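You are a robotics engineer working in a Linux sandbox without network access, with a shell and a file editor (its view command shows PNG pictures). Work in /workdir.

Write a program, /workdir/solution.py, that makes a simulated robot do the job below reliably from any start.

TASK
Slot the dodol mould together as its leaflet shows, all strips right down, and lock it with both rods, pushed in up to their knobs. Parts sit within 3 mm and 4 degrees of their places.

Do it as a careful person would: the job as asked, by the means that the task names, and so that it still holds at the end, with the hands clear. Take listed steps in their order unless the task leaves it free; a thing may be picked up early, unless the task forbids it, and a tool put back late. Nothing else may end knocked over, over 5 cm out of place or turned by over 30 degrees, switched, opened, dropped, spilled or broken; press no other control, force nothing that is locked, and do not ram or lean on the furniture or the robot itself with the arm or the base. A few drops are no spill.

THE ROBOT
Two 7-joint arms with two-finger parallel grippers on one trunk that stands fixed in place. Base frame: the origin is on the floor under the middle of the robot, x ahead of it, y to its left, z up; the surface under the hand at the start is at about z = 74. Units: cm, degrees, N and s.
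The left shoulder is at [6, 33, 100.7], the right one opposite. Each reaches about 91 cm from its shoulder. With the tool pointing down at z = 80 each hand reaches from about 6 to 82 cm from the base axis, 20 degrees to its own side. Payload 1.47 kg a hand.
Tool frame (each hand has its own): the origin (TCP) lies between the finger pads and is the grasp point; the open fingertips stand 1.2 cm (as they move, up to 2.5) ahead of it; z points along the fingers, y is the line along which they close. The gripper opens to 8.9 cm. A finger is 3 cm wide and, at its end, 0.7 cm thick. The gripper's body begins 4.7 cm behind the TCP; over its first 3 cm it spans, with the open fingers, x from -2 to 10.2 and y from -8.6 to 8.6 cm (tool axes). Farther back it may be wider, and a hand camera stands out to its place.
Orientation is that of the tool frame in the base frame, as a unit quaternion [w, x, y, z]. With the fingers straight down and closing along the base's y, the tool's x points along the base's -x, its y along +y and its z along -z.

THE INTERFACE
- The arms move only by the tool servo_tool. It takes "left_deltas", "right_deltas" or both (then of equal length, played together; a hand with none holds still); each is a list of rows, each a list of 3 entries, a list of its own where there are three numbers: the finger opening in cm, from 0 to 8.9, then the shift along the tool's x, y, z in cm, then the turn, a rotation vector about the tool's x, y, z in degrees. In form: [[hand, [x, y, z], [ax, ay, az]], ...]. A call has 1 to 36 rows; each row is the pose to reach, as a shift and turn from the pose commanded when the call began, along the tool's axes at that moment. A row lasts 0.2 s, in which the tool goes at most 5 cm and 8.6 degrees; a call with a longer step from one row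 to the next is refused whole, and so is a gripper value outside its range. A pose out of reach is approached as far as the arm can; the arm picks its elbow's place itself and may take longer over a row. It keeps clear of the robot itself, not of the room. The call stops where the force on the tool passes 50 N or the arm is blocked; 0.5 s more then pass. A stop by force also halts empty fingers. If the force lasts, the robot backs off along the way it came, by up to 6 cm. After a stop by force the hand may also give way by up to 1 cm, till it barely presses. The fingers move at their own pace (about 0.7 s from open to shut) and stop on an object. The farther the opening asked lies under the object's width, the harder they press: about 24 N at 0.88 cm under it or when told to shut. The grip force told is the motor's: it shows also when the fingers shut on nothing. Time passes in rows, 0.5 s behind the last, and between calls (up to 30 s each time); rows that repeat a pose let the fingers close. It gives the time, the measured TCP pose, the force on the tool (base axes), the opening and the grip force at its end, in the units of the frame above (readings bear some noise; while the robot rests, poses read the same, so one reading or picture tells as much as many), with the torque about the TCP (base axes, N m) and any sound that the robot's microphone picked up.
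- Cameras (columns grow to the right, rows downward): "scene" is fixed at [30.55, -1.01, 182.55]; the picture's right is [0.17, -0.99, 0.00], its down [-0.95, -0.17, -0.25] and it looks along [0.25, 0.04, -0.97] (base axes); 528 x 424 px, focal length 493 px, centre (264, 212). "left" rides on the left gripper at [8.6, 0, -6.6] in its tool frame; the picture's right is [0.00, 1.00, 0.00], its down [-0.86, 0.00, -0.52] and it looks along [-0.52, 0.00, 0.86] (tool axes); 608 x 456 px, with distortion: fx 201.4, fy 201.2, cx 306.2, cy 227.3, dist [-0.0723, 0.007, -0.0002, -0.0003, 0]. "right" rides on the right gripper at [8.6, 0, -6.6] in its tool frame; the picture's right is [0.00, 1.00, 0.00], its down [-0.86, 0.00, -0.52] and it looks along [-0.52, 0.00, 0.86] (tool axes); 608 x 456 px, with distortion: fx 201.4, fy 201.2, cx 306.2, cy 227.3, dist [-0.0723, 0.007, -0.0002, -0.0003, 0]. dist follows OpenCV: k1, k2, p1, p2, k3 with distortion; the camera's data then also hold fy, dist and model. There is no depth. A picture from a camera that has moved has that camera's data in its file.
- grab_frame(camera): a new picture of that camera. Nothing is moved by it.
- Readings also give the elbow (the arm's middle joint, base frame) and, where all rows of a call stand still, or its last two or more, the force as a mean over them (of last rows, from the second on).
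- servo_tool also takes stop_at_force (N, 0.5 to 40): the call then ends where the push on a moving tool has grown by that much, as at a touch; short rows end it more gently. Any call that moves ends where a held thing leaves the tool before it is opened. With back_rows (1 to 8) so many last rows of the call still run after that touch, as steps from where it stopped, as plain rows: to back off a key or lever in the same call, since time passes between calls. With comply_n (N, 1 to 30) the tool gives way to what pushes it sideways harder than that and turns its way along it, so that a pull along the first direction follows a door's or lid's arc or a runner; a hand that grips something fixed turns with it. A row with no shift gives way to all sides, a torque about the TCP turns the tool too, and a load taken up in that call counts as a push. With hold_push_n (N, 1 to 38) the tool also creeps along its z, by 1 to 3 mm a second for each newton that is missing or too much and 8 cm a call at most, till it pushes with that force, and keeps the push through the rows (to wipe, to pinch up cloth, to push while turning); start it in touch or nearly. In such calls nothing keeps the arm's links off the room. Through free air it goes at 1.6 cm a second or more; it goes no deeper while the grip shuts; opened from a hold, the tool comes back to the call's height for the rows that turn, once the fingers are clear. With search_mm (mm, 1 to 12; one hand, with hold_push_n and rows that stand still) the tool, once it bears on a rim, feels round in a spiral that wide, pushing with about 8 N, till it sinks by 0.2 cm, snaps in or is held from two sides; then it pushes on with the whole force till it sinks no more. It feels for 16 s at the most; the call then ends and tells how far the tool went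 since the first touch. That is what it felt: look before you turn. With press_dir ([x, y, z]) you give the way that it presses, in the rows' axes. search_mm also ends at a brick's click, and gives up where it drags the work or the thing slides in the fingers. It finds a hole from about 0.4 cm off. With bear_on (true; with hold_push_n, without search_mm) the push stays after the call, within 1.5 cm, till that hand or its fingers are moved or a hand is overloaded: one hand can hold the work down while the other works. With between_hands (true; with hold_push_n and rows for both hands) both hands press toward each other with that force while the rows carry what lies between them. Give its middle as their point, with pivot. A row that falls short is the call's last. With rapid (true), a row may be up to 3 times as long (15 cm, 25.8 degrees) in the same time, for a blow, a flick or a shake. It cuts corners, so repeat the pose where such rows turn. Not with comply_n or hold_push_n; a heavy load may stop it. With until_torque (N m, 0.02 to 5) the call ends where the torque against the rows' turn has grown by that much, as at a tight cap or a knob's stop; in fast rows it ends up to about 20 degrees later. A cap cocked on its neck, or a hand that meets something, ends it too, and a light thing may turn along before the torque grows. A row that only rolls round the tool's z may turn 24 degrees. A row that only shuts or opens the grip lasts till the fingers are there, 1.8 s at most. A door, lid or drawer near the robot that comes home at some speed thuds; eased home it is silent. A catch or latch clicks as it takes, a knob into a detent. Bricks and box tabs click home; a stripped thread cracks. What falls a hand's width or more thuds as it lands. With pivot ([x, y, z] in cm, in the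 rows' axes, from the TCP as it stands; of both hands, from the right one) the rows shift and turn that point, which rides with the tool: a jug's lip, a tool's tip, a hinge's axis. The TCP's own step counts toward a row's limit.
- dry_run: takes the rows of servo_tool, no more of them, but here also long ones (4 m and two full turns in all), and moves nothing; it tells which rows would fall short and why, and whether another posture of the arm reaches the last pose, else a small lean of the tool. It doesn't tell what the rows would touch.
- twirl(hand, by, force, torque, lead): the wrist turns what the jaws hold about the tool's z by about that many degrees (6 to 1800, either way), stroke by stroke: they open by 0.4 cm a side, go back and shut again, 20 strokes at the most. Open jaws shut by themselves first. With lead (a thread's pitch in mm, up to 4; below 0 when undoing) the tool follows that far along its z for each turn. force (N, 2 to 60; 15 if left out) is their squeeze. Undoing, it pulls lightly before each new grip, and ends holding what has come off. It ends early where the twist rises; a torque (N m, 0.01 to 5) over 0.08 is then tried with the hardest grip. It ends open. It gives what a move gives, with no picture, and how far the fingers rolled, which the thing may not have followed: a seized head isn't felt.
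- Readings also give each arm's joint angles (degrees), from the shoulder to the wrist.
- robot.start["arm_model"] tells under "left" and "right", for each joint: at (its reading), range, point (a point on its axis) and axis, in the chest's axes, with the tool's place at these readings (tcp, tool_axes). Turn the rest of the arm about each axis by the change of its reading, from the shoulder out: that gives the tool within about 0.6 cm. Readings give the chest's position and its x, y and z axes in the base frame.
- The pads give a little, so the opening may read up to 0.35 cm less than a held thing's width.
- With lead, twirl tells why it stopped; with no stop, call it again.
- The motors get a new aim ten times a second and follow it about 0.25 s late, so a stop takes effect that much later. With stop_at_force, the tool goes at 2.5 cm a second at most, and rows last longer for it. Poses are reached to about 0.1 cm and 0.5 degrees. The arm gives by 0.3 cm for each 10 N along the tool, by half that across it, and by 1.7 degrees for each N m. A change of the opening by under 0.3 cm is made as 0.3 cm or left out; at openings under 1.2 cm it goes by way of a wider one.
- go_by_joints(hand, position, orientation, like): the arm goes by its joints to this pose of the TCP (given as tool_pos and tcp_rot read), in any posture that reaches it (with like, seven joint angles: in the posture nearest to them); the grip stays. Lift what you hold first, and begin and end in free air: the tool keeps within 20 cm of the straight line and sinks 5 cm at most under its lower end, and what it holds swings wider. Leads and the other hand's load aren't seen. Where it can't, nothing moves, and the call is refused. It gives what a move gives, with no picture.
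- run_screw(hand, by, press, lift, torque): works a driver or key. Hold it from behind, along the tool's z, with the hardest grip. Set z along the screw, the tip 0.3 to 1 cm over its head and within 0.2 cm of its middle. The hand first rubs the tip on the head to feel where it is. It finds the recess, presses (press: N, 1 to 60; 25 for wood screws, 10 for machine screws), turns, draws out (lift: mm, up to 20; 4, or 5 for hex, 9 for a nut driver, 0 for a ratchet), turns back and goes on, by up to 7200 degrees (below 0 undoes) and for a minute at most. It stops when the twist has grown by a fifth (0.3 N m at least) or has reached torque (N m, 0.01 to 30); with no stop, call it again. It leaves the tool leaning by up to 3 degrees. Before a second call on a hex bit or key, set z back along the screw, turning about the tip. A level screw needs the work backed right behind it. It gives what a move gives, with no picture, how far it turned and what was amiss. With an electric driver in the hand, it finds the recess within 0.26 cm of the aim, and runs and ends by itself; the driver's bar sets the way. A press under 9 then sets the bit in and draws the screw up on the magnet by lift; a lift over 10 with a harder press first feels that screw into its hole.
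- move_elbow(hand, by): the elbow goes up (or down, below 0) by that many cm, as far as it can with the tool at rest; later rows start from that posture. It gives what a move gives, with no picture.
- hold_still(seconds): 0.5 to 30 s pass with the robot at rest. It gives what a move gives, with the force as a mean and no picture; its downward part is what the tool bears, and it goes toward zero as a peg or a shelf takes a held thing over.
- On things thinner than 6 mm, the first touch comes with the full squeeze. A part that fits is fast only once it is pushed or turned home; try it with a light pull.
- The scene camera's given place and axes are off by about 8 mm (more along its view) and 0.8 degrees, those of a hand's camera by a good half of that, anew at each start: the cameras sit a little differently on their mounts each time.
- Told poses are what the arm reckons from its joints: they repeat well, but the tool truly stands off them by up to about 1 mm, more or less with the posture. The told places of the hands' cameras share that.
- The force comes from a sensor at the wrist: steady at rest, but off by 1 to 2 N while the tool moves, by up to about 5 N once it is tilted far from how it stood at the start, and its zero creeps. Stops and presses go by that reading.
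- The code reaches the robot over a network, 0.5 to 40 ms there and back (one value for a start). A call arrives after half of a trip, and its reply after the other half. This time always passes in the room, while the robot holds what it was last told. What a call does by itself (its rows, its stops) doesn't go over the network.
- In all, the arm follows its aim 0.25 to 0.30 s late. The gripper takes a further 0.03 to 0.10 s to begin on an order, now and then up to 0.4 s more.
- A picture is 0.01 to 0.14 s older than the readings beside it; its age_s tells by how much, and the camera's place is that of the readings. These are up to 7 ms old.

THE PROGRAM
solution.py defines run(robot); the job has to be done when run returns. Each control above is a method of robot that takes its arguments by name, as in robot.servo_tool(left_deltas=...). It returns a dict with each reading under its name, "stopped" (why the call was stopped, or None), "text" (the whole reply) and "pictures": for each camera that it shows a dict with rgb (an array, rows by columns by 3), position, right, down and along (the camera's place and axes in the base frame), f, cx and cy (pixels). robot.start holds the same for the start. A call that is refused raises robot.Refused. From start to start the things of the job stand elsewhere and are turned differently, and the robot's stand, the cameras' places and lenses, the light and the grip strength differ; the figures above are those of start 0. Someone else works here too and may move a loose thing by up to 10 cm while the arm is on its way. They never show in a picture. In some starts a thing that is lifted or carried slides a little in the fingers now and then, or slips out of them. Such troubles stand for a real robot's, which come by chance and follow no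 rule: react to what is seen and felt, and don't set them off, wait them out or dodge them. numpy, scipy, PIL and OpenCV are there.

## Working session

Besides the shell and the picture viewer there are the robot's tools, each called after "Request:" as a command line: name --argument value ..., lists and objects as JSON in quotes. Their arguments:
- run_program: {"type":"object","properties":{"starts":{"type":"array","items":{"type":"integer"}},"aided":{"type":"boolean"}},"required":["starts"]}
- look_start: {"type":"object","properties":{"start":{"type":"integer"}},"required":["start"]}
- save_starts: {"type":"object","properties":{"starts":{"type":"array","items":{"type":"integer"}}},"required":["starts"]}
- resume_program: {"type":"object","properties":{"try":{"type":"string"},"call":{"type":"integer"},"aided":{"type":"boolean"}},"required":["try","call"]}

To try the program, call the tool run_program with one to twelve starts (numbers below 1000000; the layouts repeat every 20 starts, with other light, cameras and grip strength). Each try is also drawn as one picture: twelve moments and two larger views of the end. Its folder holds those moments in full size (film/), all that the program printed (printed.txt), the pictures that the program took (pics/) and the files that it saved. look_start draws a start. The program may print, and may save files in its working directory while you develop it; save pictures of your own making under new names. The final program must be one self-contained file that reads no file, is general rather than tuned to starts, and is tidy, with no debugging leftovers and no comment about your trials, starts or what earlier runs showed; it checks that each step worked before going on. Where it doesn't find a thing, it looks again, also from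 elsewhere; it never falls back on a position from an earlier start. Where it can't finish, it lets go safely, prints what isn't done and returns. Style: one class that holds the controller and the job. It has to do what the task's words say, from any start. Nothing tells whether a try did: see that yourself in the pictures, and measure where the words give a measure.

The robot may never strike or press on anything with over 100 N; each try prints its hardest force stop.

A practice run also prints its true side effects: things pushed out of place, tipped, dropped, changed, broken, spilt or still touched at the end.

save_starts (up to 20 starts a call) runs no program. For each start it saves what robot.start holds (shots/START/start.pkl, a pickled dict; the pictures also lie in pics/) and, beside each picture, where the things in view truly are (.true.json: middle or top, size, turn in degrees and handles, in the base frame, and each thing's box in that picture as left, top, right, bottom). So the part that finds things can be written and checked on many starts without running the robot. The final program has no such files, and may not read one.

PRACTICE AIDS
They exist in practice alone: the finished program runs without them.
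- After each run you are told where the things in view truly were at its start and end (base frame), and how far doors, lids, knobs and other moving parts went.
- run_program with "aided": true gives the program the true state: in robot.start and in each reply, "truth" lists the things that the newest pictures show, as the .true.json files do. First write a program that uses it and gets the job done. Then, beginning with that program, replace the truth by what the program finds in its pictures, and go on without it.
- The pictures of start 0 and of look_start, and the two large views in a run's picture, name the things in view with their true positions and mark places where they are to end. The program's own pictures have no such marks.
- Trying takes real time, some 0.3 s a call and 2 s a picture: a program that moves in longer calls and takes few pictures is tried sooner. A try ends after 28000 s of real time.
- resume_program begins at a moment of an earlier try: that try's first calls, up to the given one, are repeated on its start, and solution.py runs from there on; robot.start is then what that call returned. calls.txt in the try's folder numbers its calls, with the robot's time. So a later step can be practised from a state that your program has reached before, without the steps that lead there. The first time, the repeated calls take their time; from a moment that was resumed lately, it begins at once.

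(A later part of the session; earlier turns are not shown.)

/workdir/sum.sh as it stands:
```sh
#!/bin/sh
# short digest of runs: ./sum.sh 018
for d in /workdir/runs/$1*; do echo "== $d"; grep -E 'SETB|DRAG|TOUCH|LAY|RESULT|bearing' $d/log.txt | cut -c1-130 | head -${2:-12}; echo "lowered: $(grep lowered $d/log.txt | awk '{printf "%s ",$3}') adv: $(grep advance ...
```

```bash
cd /workdir; ls runs/018_start20; ./sum.sh 018; grep -v ' view \|misfit\| pic ' runs/018_start20/log.txt | cut -c1-150 | grep -B7 -m6 SETB | grep -v survey
```

```text
calls.txt
film
film.png
log.txt
pics
printed.txt
solution.py
views.pkl
== /workdir/runs/018_start20
163.8 SETBACK the fingers did not get round the long wall
250.6 SETBACK the fingers did not get round the long wall
326.6 SETBACK the fingers did not get round the long wall
406.4 SETBACK the fingers did not get round the long wall
491.2    bearing [-0.1  -0.23  0.  ] [-2.7, -0.2, 4.6]
492.6 DRAG long wall [-0.02  1.    0.  ]
492.6 TOUCH left [ 54.96  52.9   82.   180.     0.     0.  ] 4.500000000000003
502.4 SETBACK a long wall had to be drawn into the open
903.8 SETBACK the fingers did not get down round the rod
1200.1 RESULT []
lowered: 0.00 0.03 -0.01 -0.00 0.02 0.01 0.04 0.03 0.01  adv: 0.01 0.36 0.02 0.38  1200.1 cpu 194
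== /workdir/runs/018_start21
686.9 RESULT []
lowered: -0.01 0.02 -0.00 -0.00 0.01 0.02 -0.00 0.02 0.02  adv: -0.01 0.32 0.04 0.40  686.9 cpu 53
== /workdir/runs/018_start30
152.4    bearing [-0.01 -0.18  0.  ] [-3.5, -0.2, 7.2]
153.7 DRAG long wall [-0.06  1.    0.  ]
153.7 TOUCH left [ 57.72  47.74  82.   180.     0.     0.  ] 4.500000000000017
163.4 SETBACK a long wall had to be drawn into the open
720.6 SETBACK the fingers did not close on the rod
765.9 SETBACK the fingers did not close on the rod
849.1 SETBACK the rod does not go in
853.5 LAY DOWN right 0.7604173572858702
1066.4 RESULT []
lowered: 0.02 -0.01 0.77 0.01 -0.02 1.47 0.02 0.04 -0.00 0.04 0.00  adv: 0.09 0.42 24.18 0.04 0.38  1066.4 cpu 89
== /workdir/runs/018_start31
330.7    bearing [ 0.09  0.12 -0.  ] [-0.8, 2.1, 4.9]
332.0 DRAG short wall [-0.98 -0.2   0.  ]
332.0 TOUCH left [  33.77  -25.73   82.    142.8  -109.58   -0.  ] 4.500000000000003
341.3 SETBACK a short wall had to be drawn into the open
809.7 RESULT []
lowered: -0.02 0.01 0.02 0.03 0.01 0.00 0.00 -0.00 -0.01  adv: 0.01 0.35 0.07 0.39  809.7 cpu 77
== /workdir/runs/018_start33
323.1 DRAG short wall [-1.   -0.05  0.  ]
323.1 TOUCH right [ 55.31 -30.38  82.45 127.28 127.28   0.  ] 4.140499631260794
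337.8 SETBACK a short wall had to be drawn into the open
804.6 RESULT []
lowered: -0.00 0.05 0.00 0.01 0.03 0.02 0.02 0.01 0.02  adv: 0.07 0.43 0.00 0.39  804.6 cpu 74
== /workdir/runs/018_start37
739.8 RESULT []
lowered: 0.04 -0.01 0.02 -0.02 0.03 0.02 0.01 0.03 -0.00  adv: 0.03 0.24 -0.01 0.37  739.8 cpu 56
150.8    astray left [-0.02  0.05  0.17  0.   -0.    0.  ] None [0.0, -0.1, 0.1] 1.84
152.0    base 620 0.55 [ 0.01 -0.    0.07  0.02 -0.02  0.03]
152.0 PICK long wall [54.92 52.89 74.5 ] left [  4.64  -2.15   0.   -90.    -0.    -0.  ]
159.2    relocate long wall 108 0.80 0.96 [ 0.04  0.    0.02  0.    0.02 -0.  ]
163.8    astray left [ 0.08 -0.02 -2.41  0.23 -0.11  0.2 ] stopped in row 14 (left hand): the force on the tool changed by as much as was asked; the c
163.8    relocate long wall 197 0.79 0.97 [-0.    0.   -0.01  0.    0.01 -0.  ]
163.8    grip miss [-0.07  0.04  1.71 -0.23  0.11 -0.19] True [59.67 53.03 78.36]
163.8 SETBACK the fingers did not get round the long wall
--
212.1 PICK long wall [54.91 52.9  74.5 ] left [  6.96  -2.15   0.   -90.    -0.    -0.  ]
212.1 UNWIND left [55.1, -49.6, -95.2, 120.2, -23.6, 54.8, -74.3]
243.6    unwound [-5.7, 5.4, -11.0, 108.4, 1.2, 66.3, -17.2]
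245.8    relocate long wall 105 0.80 0.96 [ 0.05  0.    0.03 -0.    0.07 -0.  ]
250.6    astray left [ 0.06 -0.11 -2.26  0.46 -0.11 -0.19] stopped in row 15 (left hand): the force on the tool changed by as much as was asked; the c
250.6    relocate long wall 181 0.79 0.97 [-0.    0.   -0.02  0.    0.02 -0.  ]
250.6    grip miss [-0.06  0.15  1.56 -0.46  0.11  0.21] True [61.97 53.18 78.21]
250.6 SETBACK the fingers did not get round the long wall
--
290.9 PICK long wall [54.92 52.88 74.5 ] left [  4.64  -2.15   0.   -90.    -0.    -0.  ]
322.0    relocate long wall 108 0.80 0.94 [ 0.05  0.    0.04  0.    0.07 -0.  ]
326.6    astray left [ 0.07 -0.02 -2.43 -0.23  0.11  0.06] stopped in row 14 (left hand): the force on the tool changed by as much as was asked; the c
326.6    relocate long wall 200 0.81 0.96 [ 0.    0.   -0.01 -0.    0.01 -0.  ]
326.6    grip miss [-0.07  0.02  1.73  0.23 -0.11 -0.04] True [59.67 53.03 78.38]
326.6 SETBACK the fingers did not get round the long wall
--
370.7 PICK long wall [54.94 52.86 74.5 ] left [  6.96  -2.15   0.   -90.    -0.    -0.  ]
401.7    relocate long wall 105 0.81 0.95 [ 0.03  0.    0.09  0.    0.   -0.  ]
406.4    astray left [-0.02 -0.   -2.39  0.    0.   -0.02] stopped in row 14 (left hand): the force on the tool changed by as much as was asked; the c
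406.4    relocate long wall 181 0.81 0.96 [-0.01  0.   -0.02  0.    0.03 -0.  ]
406.4    grip miss [ 0.01  0.02  1.69 -0.   -0.    0.05] True [61.91 53.09 78.34]
406.4 SETBACK the fingers did not get round the long wall
--
491.2    bearing [-0.1  -0.23  0.  ] [-2.7, -0.2, 4.6]
492.6    astray left [-0.06  0.11  0.31  0.12 -0.    0.33] None [0.0, -0.6, -0.2] 5.0
492.6 DRAG long wall [-0.02  1.    0.  ]
492.6 TOUCH left [ 54.96  52.9   82.   180.     0.     0.  ] 4.500000000000003
498.9    astray left [ 0.05  0.   -0.67  0.23  0.11 -0.34] stopped in row 18 (left hand): the force on the tool changed by as much as was asked; the c
501.2    astray left [ 0.1   0.15 -0.   -0.11 -0.    0.11] None [-0.5, -2.7, 5.1] 0.0
502.4    astray left [-0.13 -0.21  0.36  0.11  0.   -0.11] None [-0.1, -0.4, -0.2] 0.0
502.4 SETBACK a long wall had to be drawn into the open
--
888.9    astray right [-0.05  0.01  0.2  -0.   -0.    0.  ] None [-0.2, -0.5, -0.4] 1.28
891.4    base 392 0.58 [-0.02  0.01  0.04 -0.01  0.   -0.  ]
891.4 PICK rod [53.69 27.06 75.89] left [  4.2   0.    1.7 180.    0.    0. ]
897.8    relocate rod 81 0.66 0.93 [ 0.33  0.18 -0.   -0.   -0.01  0.19]
902.8    astray left [-0.   -0.07 -1.77  0.11 -0.29  0.33] stopped in row 16 (left hand): the force on the tool changed by as much as was asked; the c
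902.8    relocate rod 138 0.62 0.86 [-0.51 -0.02 -0.07 -0.   -0.18 -0.04]
902.8    grip miss [-0.5   0.1   1.13 -0.11  0.47 -0.28] True [58.22 27.16 78.66]
903.8 SETBACK the fingers did not get down round the rod
```

```bash
cd /workdir && grep -v ' view \|misfit\| pic \|survey [bls]' runs/018_start30/log.txt | cut -c1-150 | sed -n '/PICK rod/,$p' | head -90
```

```text
577.3 PICK rod [64.21 27.   75.58] left [  4.2   0.    1.7 180.    0.    0. ]
582.6    relocate rod 81 0.65 0.98 [-0.11 -0.03 -0.03 -0.   -0.07  0.12]
588.3    astray left [ 0.02  0.01 -0.77 -0.11 -0.03  0.25] stopped in row 20 (left hand): the force on the tool changed by as much as was asked; the c
588.3    relocate rod 126 0.66 0.88 [ 0.01 -0.05 -0.03 -0.    0.01 -0.35]
588.3    grip miss [-0.01  0.06  0.1   0.11  0.01  0.1 ] True [68.31 27.16 77.32]
590.5    shut 0.75 [-0.3, 0.2, -0.6] [-0.03, -0.05, 0.0]
591.7    lifted 0.75 [-0.6, 0.5, -0.7] [-0.07, -0.08, 0.0]
591.7 HANDOVER left [56.    1.64 92.    0.    0.   60.  ] [-14.34   0.     1.35 179.01  -0.    18.82]
603.9    sight 1 74 0.77 0.89 [-0.05  0.    0.06 -0.   -1.59  0.24]
609.0    relocate rod 118 0.71 0.92 [-0.01 -0.01  0.1   0.    0.26  0.02]
609.0    grip miss [ 0.01 -0.01 -0.18 -0.12 -0.25  0.04] False [ 49.02 -10.93  93.01]
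611.4    shut 1.45 [-1.2, 1.3, 0.9] [-0.18, -0.08, 0.03]
614.1    handed 1.45 [-0.8, 1.2, 1.0] [-0.2, -0.08, -0.04]
622.7    astray left [ 0.15 -0.01  0.11  0.04 -0.17 -0.36] None [-0.5, 0.4, -0.7] 8.84
625.8    base 303 0.69 [-0.04  0.   -0.03 -0.01 -0.01  0.02]
625.8    sight 1 160 0.65 0.97 [ 0.09 -0.03  0.06 -0.    1.09 -0.01]
630.8 UNWIND left [91.4, 52.6, -50.0, 91.1, -4.0, 25.2, 66.7]
639.2    unwound [-7.1, 5.4, -9.7, 108.4, 1.3, 66.4, -17.4]
644.8    astray left [-0.19 -0.18  0.37  0.51 -0.08 -0.04] None [-0.8, 0.6, -0.9] 8.84
645.9    base 354 0.70 [-0.    0.   -0.   -0.04  0.01 -0.01]
645.9    sight 1 164 0.67 0.98 [-0.01  0.05  0.05 -0.   -0.21  0.11]
645.9    line up [ 0.08 -0.03  0.02  0.26 -0.09  0.09]
653.9    astray left [ 0.32 -0.01  0.02 -0.23  0.23  0.46] None [-0.6, 0.4, -0.5] 8.84
674.9    advanced False 0.09 [-1.3, 1.3, 0.9] [-0.23, -0.16, -0.07]
679.3    astray left [ 0.11 -0.12  0.21  0.46  0.   -0.23] None [-0.3, 0.0, -0.6] 8.84
681.3    base 466 0.66 [ 0.02 -0.03 -0.06 -0.02  0.    0.06]
681.3    sight 1 142 0.84 0.98 [ 0.03 -0.04 -0.01 -0.    0.45  0.05]
681.3    line up [0.13 0.03 0.03 0.26 0.37 0.08]
684.9    astray right [-0.31  0.06 -0.05  0.27 -0.07  0.03] None [-2.0, -2.6, 1.2] 1.45
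684.9    advanced False 0.42 [-2.0, -2.6, 1.2] [-0.18, -0.11, -0.02]
687.8    astray right [ 0.4  -0.1   0.07  0.01  0.16 -0.06] None [-1.2, 1.3, 0.7] 2.32
689.0    base 345 0.64 [ 0.04  0.01 -0.07  0.03  0.    0.03]
689.0 PICK rod [64.37 23.26 75.62] left [  4.2   0.    1.7 180.    0.    0. ]
692.5    relocate rod 81 0.60 0.97 [-0.08  0.   -0.05 -0.   -0.11  0.27]
698.2    astray left [ 0.03  0.01 -0.77 -0.23 -0.    0.17] stopped in row 20 (left hand): the force on the tool changed by as much as was asked; the c
698.2    relocate rod 126 0.62 0.87 [-0.02 -0.06 -0.04 -0.   -0.01 -0.33]
698.2    grip miss [-0.05  0.08  0.11  0.23  0.01  0.17] True [68.52 23.47 77.34]
700.3    shut 0.75 [0.0, 0.3, -0.1] [-0.04, 0.01, 0.0]
701.5    lifted 0.81 [-0.1, 0.2, -0.5] [-0.02, -0.02, 0.0]
701.5 HANDOVER left [56.    1.64 92.    0.    0.   60.  ] [-14.34   0.     1.35 179.01  -0.    18.82]
711.5    sight 1 80 0.52 0.89 [-0.07 -0.   -0.6   0.   -6.42  0.7 ]
716.9    relocate rod 122 0.47 0.90 [ 0.   -0.   -0.01 -0.   -0.02  0.  ]
716.9    grip miss [0.02 0.07 0.01 0.33 0.01 0.08] False [ 48.87 -10.96  91.17]
719.2    shut 0.0 [-1.0, 1.3, 0.2] [-0.19, -0.12, -0.05]
720.6 SETBACK the fingers did not close on the rod
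732.8    astray left [ 0.15  0.11 -0.04 -0.31 -0.08 -0.25] None [-0.1, 0.6, -0.5] 0.81
740.0 HANDOVER left [56.    1.67 92.    0.    0.   75.  ] [-13.85   0.     1.4  180.     0.     0.  ]
757.0    sight 1 76 0.52 0.83 [ 0.03 -0.02 -0.15 -0.   -0.4   0.17]
762.2    relocate rod 116 0.44 0.84 [ 0.   -0.01 -0.01 -0.   -0.    0.03]
762.2    grip miss [ 0.04 -0.01 -0.01  0.11  0.28  0.1 ] False [ 52.38 -11.66  93.07]
764.6    shut 0.0 [-0.5, 1.5, 0.6] [-0.22, -0.07, 0.02]
765.9 SETBACK the fingers did not close on the rod
786.5 HANDOVER left [56.    1.68 92.    0.    0.   75.  ] [-13.85   0.     1.4  180.     0.     0.  ]
803.6    sight 1 82 0.62 0.88 [ 0.36  0.03 -0.4   0.   -5.31 -0.2 ]
808.7    relocate rod 121 0.61 0.91 [ 0.   -0.01 -0.04 -0.   -0.1   0.03]
808.7    grip miss [ 0.08 -0.01  0.01  0.22  0.29 -0.2 ] False [ 52.3  -11.41  91.51]
811.1    shut 1.48 [-1.0, 1.5, 0.3] [-0.19, -0.08, 0.01]
813.6    handed 1.48 [-0.6, 1.5, 0.3] [-0.24, -0.08, 0.0]
821.8    astray left [-0.19 -0.06  0.12  0.23  0.03  0.1 ] None [0.0, 0.4, -0.1] 8.87
826.0    base 341 0.68 [-0.02 -0.07 -0.03  0.04 -0.01 -0.03]
826.0    sight 1 156 0.62 0.96 [-0.23 -0.08 -0.14 -0.   -0.27 -0.17]
833.3    base 366 0.70 [-0.   -0.   -0.02  0.   -0.   -0.04]
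833.3    sight 1 157 0.51 0.95 [-0.12 -0.07  0.05 -0.   -0.68  0.39]
833.3    line up [-0.16 -0.18  0.07 -0.24 -0.88  0.25]
839.7    base 366 0.69 [ 0.    0.02 -0.04 -0.01 -0.01  0.02]
839.7    sight 1 153 0.53 0.93 [-0.02  0.06  0.02  0.   -0.18  0.07]
839.7    line up [-0.05  0.03  0.05 -0.29 -0.34  0.15]
849.1    astray right [-4.85  0.03  0.13 -0.29 -0.01  0.08] stopped in row 9 (right hand): the force on the tool changed by as much as was asked; the 
849.1    advanced True 24.18 [-0.6, 1.8, 0.4] [-0.3, -0.08, 0.01]
849.1 SETBACK the rod does not go in
850.0    astray left [ 0.12 -0.02  0.12 -0.34 -0.11 -0.  ] None [0.1, 0.4, -0.4] 8.87
853.5 LAY DOWN right 0.7604173572858702
865.3    astray right [ 0.03  0.02 -1.08 -0.11  0.11 -0.11] stopped in row 9 (right hand): the force on the tool changed by as much as was asked; the 
874.3    astray left [-0.03  0.03 -0.22 -0.21 -0.18 -0.14] None [0.1, 0.8, 0.0] 8.87
901.3   survey rod [74.3   2.69 79.75] yaw 93.5 tilt 0 share 0.00 
901.3   survey rod [ 64.44 -27.58  76.55] yaw 0.1 tilt 0 share 0.68 
901.3 PICK rod [ 64.44 -27.58  76.55] right [  4.2   0.    1.7 180.    0.    0. ]
909.2    relocate rod 81 0.69 1.00 [-0.04 -0.   -0.04  0.   -0.08 -0.09]
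910.4    astray right [ 0.02  0.05  0.11  0.23 -0.53 -0.3 ] None [-0.8, 1.6, 0.2] 2.41
914.7    relocate rod 120 0.70 0.91 [ 0.   -0.01 -0.    0.   -0.08  0.04]
914.7    grip miss [-0.04 -0.03 -0.69  0.23 -0.18 -0.09] False [ 68.64 -27.62  77.52]
917.1    shut 0.75 [-0.6, 1.4, 0.0] [-0.21, -0.09, 0.02]
918.2    lifted 0.75 [-0.7, 1.3, 0.0] [-0.19, -0.11, 0.02]
918.2 HANDOVER right [56.    1.71 92.   59.64  7.85 13.6 ] [10.    1.67 -0.3  80.    0.    0.  ]
922.2    astray right [ 0.16  0.03  0.1  -0.29  0.38  0.03] None [-0.5, 0.8, 1.0] 0.75
927.0    sight 1 74 0.83 0.90 [-0.03  0.01  0.11 -0.   -0.11 -0.24]
932.2    relocate rod 95 0.81 0.83 [ 0.    0.   -0.    0.    0.03 -0.02]
932.2    grip miss [ 0.04 -0.04  0.03 -0.2   0.04 -0.13] False [65.51  5.29 93.31]
934.8    shut 0.81 [0.5, -0.4, 1.0] [-0.17, 0.09, 0.05]
937.4    handed 0.81 [0.1, 0.8, 0.2] [-0.07, 0.0, -0.02]
```

```bash
cd /workdir && cat build.sh && cat src/a_head.py
```

```text
#!/bin/sh
cd /workdir
if [ "$1" = final ]; then cat src/[a-y]_*.py | grep -v '#DEV$' > solution.py; else cat src/*.py > solution.py; fi
python3 -m py_compile solution.py && wc -l solution.py
"""Slot the dodol mould together in the leaflet's order and lock it with both rods.

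Lengths are in cm, angles in degrees, and poses are 4 x 4 matrices in the robot's base frame.
Things are found by their colour and then measured by fitting their edges in the hand cameras'
pictures. One hand carries a part while the other watches it from the side.
"""
from itertools import islice, product

import cv2
import numpy as np
from scipy.ndimage import grey_dilation
from scipy.optimize import least_squares
from scipy.spatial.transform import Rotation

# The robot.
HANDS = ("left", "right")
OTHER = {"left": "right", "right": "left"}
SIDE = {"left": 1, "right": -1}
SHOULDER = {"left": np.array([6, 33, 100.7]), "right": np.array([6, -33, 100.7])}
UPPER_ARM, FOREARM, FOREARM_KINK, WRIST_OFFSET, WRIST_TO_TCP = 29.8, 35.1, 0.22, 7.6, 24.7
ARM_RADIUS, FULL_REACH = 6.5, 64.2
WIDE_OPEN, FINGERTIP, FINGER_HALF_WIDTH = 8.9, 2.5, 1.5
TABLE, SAFE_HEIGHT, UP = 74.0, 83.0, np.array([0, 0, 1.0])

# The mould, in the base's own frame: x across, y toward the capped posts, z up from the table.
FLOOR, COMB_TOP, POST_TOP = 1.8, 3.6, 6.9
POST_INNER, POST_OUTER, CAP_OUTER, HOLE_HEIGHT = 11.92, 13.2, 13.5, 5.75
LONG_WALL_AT, LONG_DIVIDER_AT, SHORT_WALL_AT, SHORT_DIVIDER_AT = 7.02, 2.255, 9.27, 4.51
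WALL, DIVIDER, STRIP_HEIGHT, LONG, SHORT = 1.0, 0.5, 3.4, 23.1, 17.4
SLOT_PLAY, NOTCH_DEPTH, CHAMFER = 0.07, 1.74, 0.15
ROD, ROD_RADIUS, KNOB, KNOB_RADIUS = 28.1, 0.385, 2.0, 0.75

# How much wider than a part the fingers stand to take it, to let it go and to pass it on.
TAKING, LEAVING, PASSING = 1.6, 0.8, 3.0

# How far short of its place a part may sit and still count as right home.
HOME = 0.14

# How many setbacks in a row are borne, and how many in all.
PATIENCE, MOST_SETBACKS = 7, 30

# The share of its edge points that a thing must show to count as seen.
SURE = 0.36

# The base plate's shade against the table's, and the grid on which things are sought.
PLATE_OVER_TABLE = np.array([0.02, 0.1, 0.35])
GRID, LYING_HEIGHTS = 0.3, np.arange(0.5, 7.5, 0.8)


class Setback(Exception):
    """A step did not work out."""


class Record:
    """A few named values."""

    def __init__(self, **values):
        vars(self).update(values)


# ---------------------------------------------------------------- poses

def shift(x=0.0, y=0.0, z=0.0):
    pose = np.eye(4)
    pose[:3, 3] = x, y, z
    return pose


def twist(step):
    """The pose made of a shift and a rotation vector."""
    pose = shift(*step[:3])
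    pose[:3, :3] = Rotation.from_rotvec(step[3:], degrees=True).as_matrix()
    return pose


def untwist(pose):
    return np.r_[pose[:3, 3], Rotation.from_matrix(pose[:3, :3]).as_rotvec(degrees=True)]


def turn(x=0.0, y=0.0, z=0.0):
    return twist(np.array([0, 0, 0, x, y, z], float))


def inv(pose):
    return np.linalg.inv(pose)


def carry(pose, points):
    return np.asarray(points) @ pose[:3, :3].T + pose[:3, 3]


def unit(vectors):
    return vectors / np.maximum(np.linalg.norm(vectors, axis=-1, keepdims=True), 1e-9)


def bearing(vector):
    return np.degrees(np.arctan2(vector[1], vector[0]))


def on_table(pose):
    return shift(*pose[:2, 3], TABLE) @ turn(z=bearing(pose[:, 0]))


def levelled(pose):
    """The nearest pose in which x is level and y or z stands upright."""
    roll = np.degrees(np.arctan2(pose[2, 1], pose[2, 2]))
    return shift(*pose[:3, 3]) @ turn(z=bearing(pose[:, 0])) @ turn(x=90 * round(roll / 90))


def pointing(heading, lean):
    """A hand that points down, its camera toward `heading`, its wrist leaning back from there."""
    return turn(z=heading) @ turn(y=-lean) @ turn(x=180)


CAMERA = shift(8.6, 0, -6.6) @ turn(y=-31.2) @ turn(z=90)


def dot(a, b):
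    return np.sum(a * b, axis=-1, keepdims=True)


def forearm_frame(wrist):
    """For a wrist's place from its shoulder, elbow up: the elbow, and the forearm's three axes."""
    reach, ahead = np.sqrt(dot(wrist, wrist)), unit(wrist * [1, 1, 0])
    fold = np.clip((FOREARM ** 2 + reach ** 2 - UPPER_ARM ** 2) / (2 * FOREARM * reach), -1, 1)
    rise = np.arcsin(wrist[..., 2:] / reach) - np.arccos(fold)
    along, beside = ahead * np.cos(rise - FOREARM_KINK) + UP * np.sin(rise - FOREARM_KINK), np.cross(UP, ahead)
    return wrist - FOREARM * (ahead * np.cos(rise) + UP * np.sin(rise)), along, beside, np.cross(beside, along)


def posture(hand, tools):
    """The arm, elbow up, for one or many poses of its hand: its reach and its wrist's angles."""
    axis = tools[..., :3, 2]
    flange = tools[..., :3, 3] - WRIST_TO_TCP * axis - SHOULDER[hand]
    along = unit(flange * [1, 1, 0])
    for _ in range(4):
        outward = unit(along - dot(along, axis) * axis)
        wrist = flange - WRIST_OFFSET * outward
        elbow, along, beside, under = forearm_frame(wrist)
    bend, swing, roll = np.degrees([
        np.arccos(np.clip(dot(along, axis), -1, 1)), np.arctan2(dot(beside, axis), dot(under, axis)),
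        np.arctan2(dot(outward, tools[..., :3, 1]), dot(outward, tools[..., :3, 0]))])[..., 0]
    return Record(reach=np.linalg.norm(wrist, axis=-1), bend=bend, swing=swing, roll=roll,
                  wrist=wrist + SHOULDER[hand], elbow=elbow + SHOULDER[hand])


def tool_pose(hand, wrist, bend, swing, roll):
    """The hand's pose for a posture of its arm."""
    _, along, beside, under = forearm_frame(wrist - SHOULDER[hand])
    pose = shift(*wrist)
    pose[:3, :3] = np.column_stack([-under, -beside, along])
    return pose @ turn(z=swing) @ turn(y=-bend) @ shift(WRIST_OFFSET, 0, WRIST_TO_TCP) @ turn(z=-roll)


def comfort(hand, tools):
    """Near 1 where the arm takes a pose with ease, falling to 0 at the limits that it keeps to."""
    arm = posture(hand, tools)
    return np.min([(FULL_REACH - arm.reach) / 7, (arm.reach - 22) / 5, (arm.bend - 8) / 30,
                   (100 - np.abs(arm.swing)) / 35, (150 - np.abs(arm.roll)) / 40,
                   np.ones_like(arm.reach)], axis=0) * (1 - np.abs(arm.roll) / 600)


# ---------------------------------------------------------------- shapes

def span(*ranges):
    """A box, as its lowest and its highest corner."""
    return np.sort(np.array(ranges, float), axis=1).T


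def corners(boxes):
    return np.array([corner for box in boxes for corner in product(*np.transpose(box))])


def underside(pose, boxes):
    """The height of the lowest point of some boxes."""
    return pose[2, 3] + (boxes * pose[2, :3]).min(1).sum(1).min()


def slab(height):
    """All that lies under a height, as a pose and boxes."""
    return np.eye(4), np.array([span((0, 150), (-150, 150), (0, height))])


def extruded(profile, ends, axis=1):
    """The edges of a profile that is drawn out along x or y."""
    def point(across, height, end):
        return (end, across, height) if axis == 0 else (across, end, height)
    edges = []
    for here, there in zip(profile, profile[1:] + profile[:1]):
        edges += [(point(*here, end), point(*there, end)) for end in ends]
        edges.append([point(*here, end) for end in ends])
    return edges


def box_edges(box):
    (x0, y0, z0), (x1, y1, z1) = box
    return extruded([(x0, z0), (x1, z0), (x1, z1), (x0, z1)], (y0, y1))


def comb(length, slots, bottom, floor, top, thickness):
    """The outline and the teeth of a bar with chamfered slots, given as (place, width)."""
    outline, teeth, start = [(-length / 2, bottom), (-length / 2, top)], [], -length / 2
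    for place, width in sorted(slots):
        low, high = place - (width + SLOT_PLAY) / 2, place + (width + SLOT_PLAY) / 2
        outline += [(low - CHAMFER, top), (low, top - CHAMFER), (low, floor),
                    (high, floor), (high, top - CHAMFER), (high + CHAMFER, top)]
        teeth.append(span((start, low), thickness, (floor, top)))
        start = high
    teeth.append(span((start, length / 2), thickness, (floor, top)))
    return outline + [(length / 2, top), (length / 2, bottom)], teeth


def make_shape(name, edges, boxes, pattern, heights, colour=None, density=0, **more):
    """A thing's solid boxes, with points spread along its edges.

    Its pattern tells how it looks from above: for each colour, weighted patches (weight, x range,
    y range) that should or should not show it. They are sought at the heights given.
    """
    points, tangents = [], []
    for start, end in np.array(edges, float).reshape(-1, 2, 3):
        length = np.linalg.norm(end - start)
        if length > 0.25:
            count = int(max(1.6 * np.sqrt(length), density * length) + 0.5)
            points += [start + (end - start) * (k + 0.5) / count for k in range(count)]
            tangents += [(end - start) / length] * count
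    return Record(name=name, points=np.array(points), tangents=np.array(tangents),
                  boxes=np.array(boxes), pattern=pattern, heights=heights, colour=colour, **more)


LONG_SLOTS = [(side * place, width) for side in (-1, 1)
              for place, width in ((LONG_WALL_AT, WALL), (LONG_DIVIDER_AT, DIVIDER))]
SHORT_SLOTS = [(0, DIVIDER)] + [(side * place, width) for side in (-1, 1) for place, width
                                in ((SHORT_WALL_AT, WALL), (SHORT_DIVIDER_AT, DIVIDER))]


def skin(boxes):
    """Points spread over the faces of some boxes, with their normals and the areas they stand for."""
    points, normals, areas = [], [], []
    for (low, high), normal in product(boxes, np.vstack([np.eye(3), -np.eye(3)])):
        size = np.where(normal == 0, high - low, 1)
        counts = np.maximum(np.round(size / [0.4, 1, 0.8]) * (normal == 0), 1).astype(int)
        for cell in np.ndindex(*counts):
            share = np.where(normal == 0, np.add(cell, 0.5) / counts, normal > 0)
            points.append(low + (high - low) * share + 0.02 * normal)
            normals.append(normal)
            areas.append(np.prod(size / counts))
    return np.array(points), np.array(normals), np.array(areas)


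def strip_shape(name, length, width):
    """x runs along a strip and z is up: long ones are notched on top, short ones below."""
    half, faces = STRIP_HEIGHT / 2, (-width / 2, width / 2)
    slots, up = (SHORT_SLOTS, 1) if length == LONG else (LONG_SLOTS, -1)
    outline, teeth = comb(length, slots, -half, half - NOTCH_DEPTH, half, faces)
    boxes = np.sort(np.multiply(teeth + [span((-length / 2, length / 2), faces, (-half, half - NOTCH_DEPTH))],
                                [1, 1, up]), axis=1)
    colour, ends = "brown" if width == WALL else "white", (-length / 2, length / 2)
    patches = [(1, ends, faces), (-0.35, ends, (-2.8, -2)), (-0.35, ends, (2, 2.8)),
               (-0.2, (ends[0] - 2.5, ends[0] - 0.5), faces), (-0.2, (ends[1] + 0.5, ends[1] + 2.5), faces)]
    return make_shape(name, extruded([(x, up * z) for x, z in outline], faces), boxes, {colour: patches},
                      LYING_HEIGHTS, colour, 0.9, length=length, width=width, skin=skin(boxes))


def base_shape():
    boxes = [span((-9.47, 9.47), (-14, 14), (0.35, FLOOR))]
    edges = box_edges(boxes[0])
    for end in (-1, 1):
        depth = (end * 10.51, end * 11.6)
        outline, teeth = comb(18.02, LONG_SLOTS, FLOOR, FLOOR, COMB_TOP, depth)
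        bar = [(11.6, FLOOR), (13.42, FLOOR), (13.42, 3.81), (11.9, 3.81), (11.6, COMB_TOP)]
        edges += extruded(outline, depth) + extruded([(end * y, z) for y, z in bar], (-9, 9), 0)
        boxes += teeth + [span((-9, 9), (end * 11.6, end * 13.42), (FLOOR, COMB_TOP)),
                          span((-9, 9), (end * 11.9, end * 13.42), (FLOOR, 3.81))]
        for x in (-LONG_WALL_AT, LONG_WALL_AT):
            outer = CAP_OUTER if end > 0 else -POST_OUTER
            boxes.append(span((x - 1.09, x + 1.09), (end * POST_INNER, outer), (3.81, POST_TOP)))
            edges += box_edges(boxes[-1])
            rim = [(x + 0.51 * np.cos(a), HOLE_HEIGHT + 0.51 * np.sin(a))
                   for a in np.linspace(0, 2 * np.pi, 12)]
            for y in [POST_INNER] if end > 0 else [-POST_INNER, outer]:
                edges += [((a[0], y, a[1]), (b[0], y, b[1])) for a, b in zip(rim, rim[1:])]
    bars = [(0.5, (-9, 9), (-13.4, -10.5)), (0.5, (-9, 9), (10.5, 13.4)), (-0.5, (-9, 9), (-9, 9))]
    return make_shape("base", edges, boxes, {"brown": bars, "tan": [(0.3, (-9, 9), (-9, 9))]}, [2.8])


def rod_shape():
    """x runs from the knob to the tip. A rod's outline depends on the view: see rod_outline."""
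    boxes = [span((-ROD / 2, KNOB - ROD / 2), *[(-KNOB_RADIUS, KNOB_RADIUS)] * 2),
             span((KNOB - ROD / 2, ROD / 2), *[(-ROD_RADIUS, ROD_RADIUS)] * 2)]
    shaft, knob = boxes[1][:, 0], boxes[0][:, 0]
    pattern = {"yellow": [(0.7, shaft, (-0.3, 0.3)), (-0.3, shaft, (-1.6, -0.9)), (-0.3, shaft, (0.9, 1.6))],
               "red": [(0.8, knob, (-0.6, 0.6))]}
    return make_shape("rod", [], boxes, pattern, LYING_HEIGHTS, "yellow", length=ROD, width=2 * ROD_RADIUS,
                      skin=skin([span(shaft, (-0.15, 0.15), (-0.15, 0.15))]))


def rod_outline(eye):
    """Points and tangents of a rod's outline as it is seen from `eye`, in the rod's frame."""
    axis, toward = np.array([1.0, 0, 0]), unit(eye * [0, 1, 1])
    beside = np.cross(axis, toward)
    points, tangents = [], []
    for first, last, count, radius in ((KNOB + 0.8, ROD - 0.8, 30, ROD_RADIUS),
                                       (0.5, KNOB - 0.4, 5, KNOB_RADIUS)):
        near = min(radius / np.hypot(*eye[1:]), 1.0)
        for x, side in product(np.linspace(first, last, count) - ROD / 2, (-1, 1)):
            points.append(x * axis + radius * (near * toward + side * np.sqrt(1 - near ** 2) * beside))
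            tangents.append(axis)
    for x, outward in ((0.05 - ROD / 2, -1), (KNOB - 0.05 - ROD / 2, 1)):
        facing = (eye[0] - x) * outward > 0
        for angle in np.radians([-55, -40, -25, -10, 10, 25, 40, 55]):
            if not (facing and outward > 0):
                radial = np.cos(angle) * toward * (-1 if facing else 1) + np.sin(angle) * beside
                points.append(x * axis + (KNOB_RADIUS - 0.1) * radial)
                tangents.append(np.cross(axis, radial))
    points += [ROD / 2 * axis + aside * beside for aside in (-0.08, 0, 0.08)]
    return np.array(points), np.array(tangents + [beside] * 3)


def fingertip(gap):
    """How far the fingers' tips stand ahead of the tool's origin."""
    return np.interp(gap, [3.4, 5, 7, WIDE_OPEN], [FINGERTIP, 2.3, 1.9, 1.22])


def hand_boxes(gap):
    """The gripper with its camera, in the tool's frame. The fingers' tips come first."""
    tip, wide = fingertip(gap), (-FINGER_HALF_WIDTH, FINGER_HALF_WIDTH)
    boxes = [span(wide, (side * gap / 2, side * (gap / 2 + thick)), (tip - near, tip - far))
             for thick, near, far in ((0.68, 0, 0.9), (1.25, 0.9, 3.9), (1.8, 3.9, 4.8),
                                      (3.2, 4.8, 5.6), (4.9, 5.6, 9)) for side in (-1, 1)]
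    return np.array(boxes + [span((-2.8, 2.8), (-5.2, 5.2), (-4.1, -7)),
                             span((-6.5, 4), (-5.2, 5.2), (-7, -20)),
                             span((6.9, 10.3), (-1.7, 1.7), (-4.7, -10))])


def clearance(pose_a, boxes_a, pose_b, boxes_b):
    """For each box of the first set, the least gap to the second; below zero they overlap."""
    axes_a, axes_b = pose_a[:3, :3].T, pose_b[:3, :3].T
    crossed = np.cross(axes_a[:, None], axes_b[None]).reshape(9, 3)
    axes = np.vstack([axes_a, axes_b, unit(crossed[np.linalg.norm(crossed, axis=1) > 0.02])]).T
    middle_a, middle_b = (carry(pose, boxes.mean(1)) @ axes
                          for pose, boxes in ((pose_a, boxes_a), (pose_b, boxes_b)))
    half_a = (boxes_a[:, 1] - boxes_a[:, 0]) / 2 @ np.abs(axes_a @ axes)
    half_b = (boxes_b[:, 1] - boxes_b[:, 0]) / 2 @ np.abs(axes_b @ axes)
    return (np.abs(middle_a[:, None] - middle_b) - half_a[:, None] - half_b).max(2).min(1)


def distance(points, pose, boxes):
    """The least distance from some points to some boxes."""
    points = carry(inv(pose), points)[:, None]
    return np.linalg.norm(points - np.clip(points, boxes[:, 0], boxes[:, 1]), axis=2).min()


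def hidden(eye, points, pose, boxes, margin):
    """Which points lie behind the boxes, grown by a margin, as they are seen from `eye`."""
    local = inv(pose)
    points = carry(local, points).astype(np.float32)[:, None]
    ray = carry(local, eye).astype(np.float32) - points
    ray[np.abs(ray) < 1e-6] = 1e-6
    low, high = (boxes[:, 0] - margin - points) / ray, (boxes[:, 1] + margin - points) / ray
    enters, leaves = np.minimum(low, high).max(2), np.maximum(low, high).min(2)
    return ((enters < leaves) & (leaves > 0) & (enters < 1)).any(1)


TRUNK = span((-30, 19), (-45, 45), (0, 200))
BASE, LOCKING_ROD = base_shape(), rod_shape()
LONG_WALL, LONG_DIVIDER = strip_shape("long wall", LONG, WALL), strip_shape("long divider", LONG, DIVIDER)
SHORT_WALL, SHORT_DIVIDER = strip_shape("short wall", SHORT, WALL), strip_shape("short divider", SHORT, DIVIDER)
```

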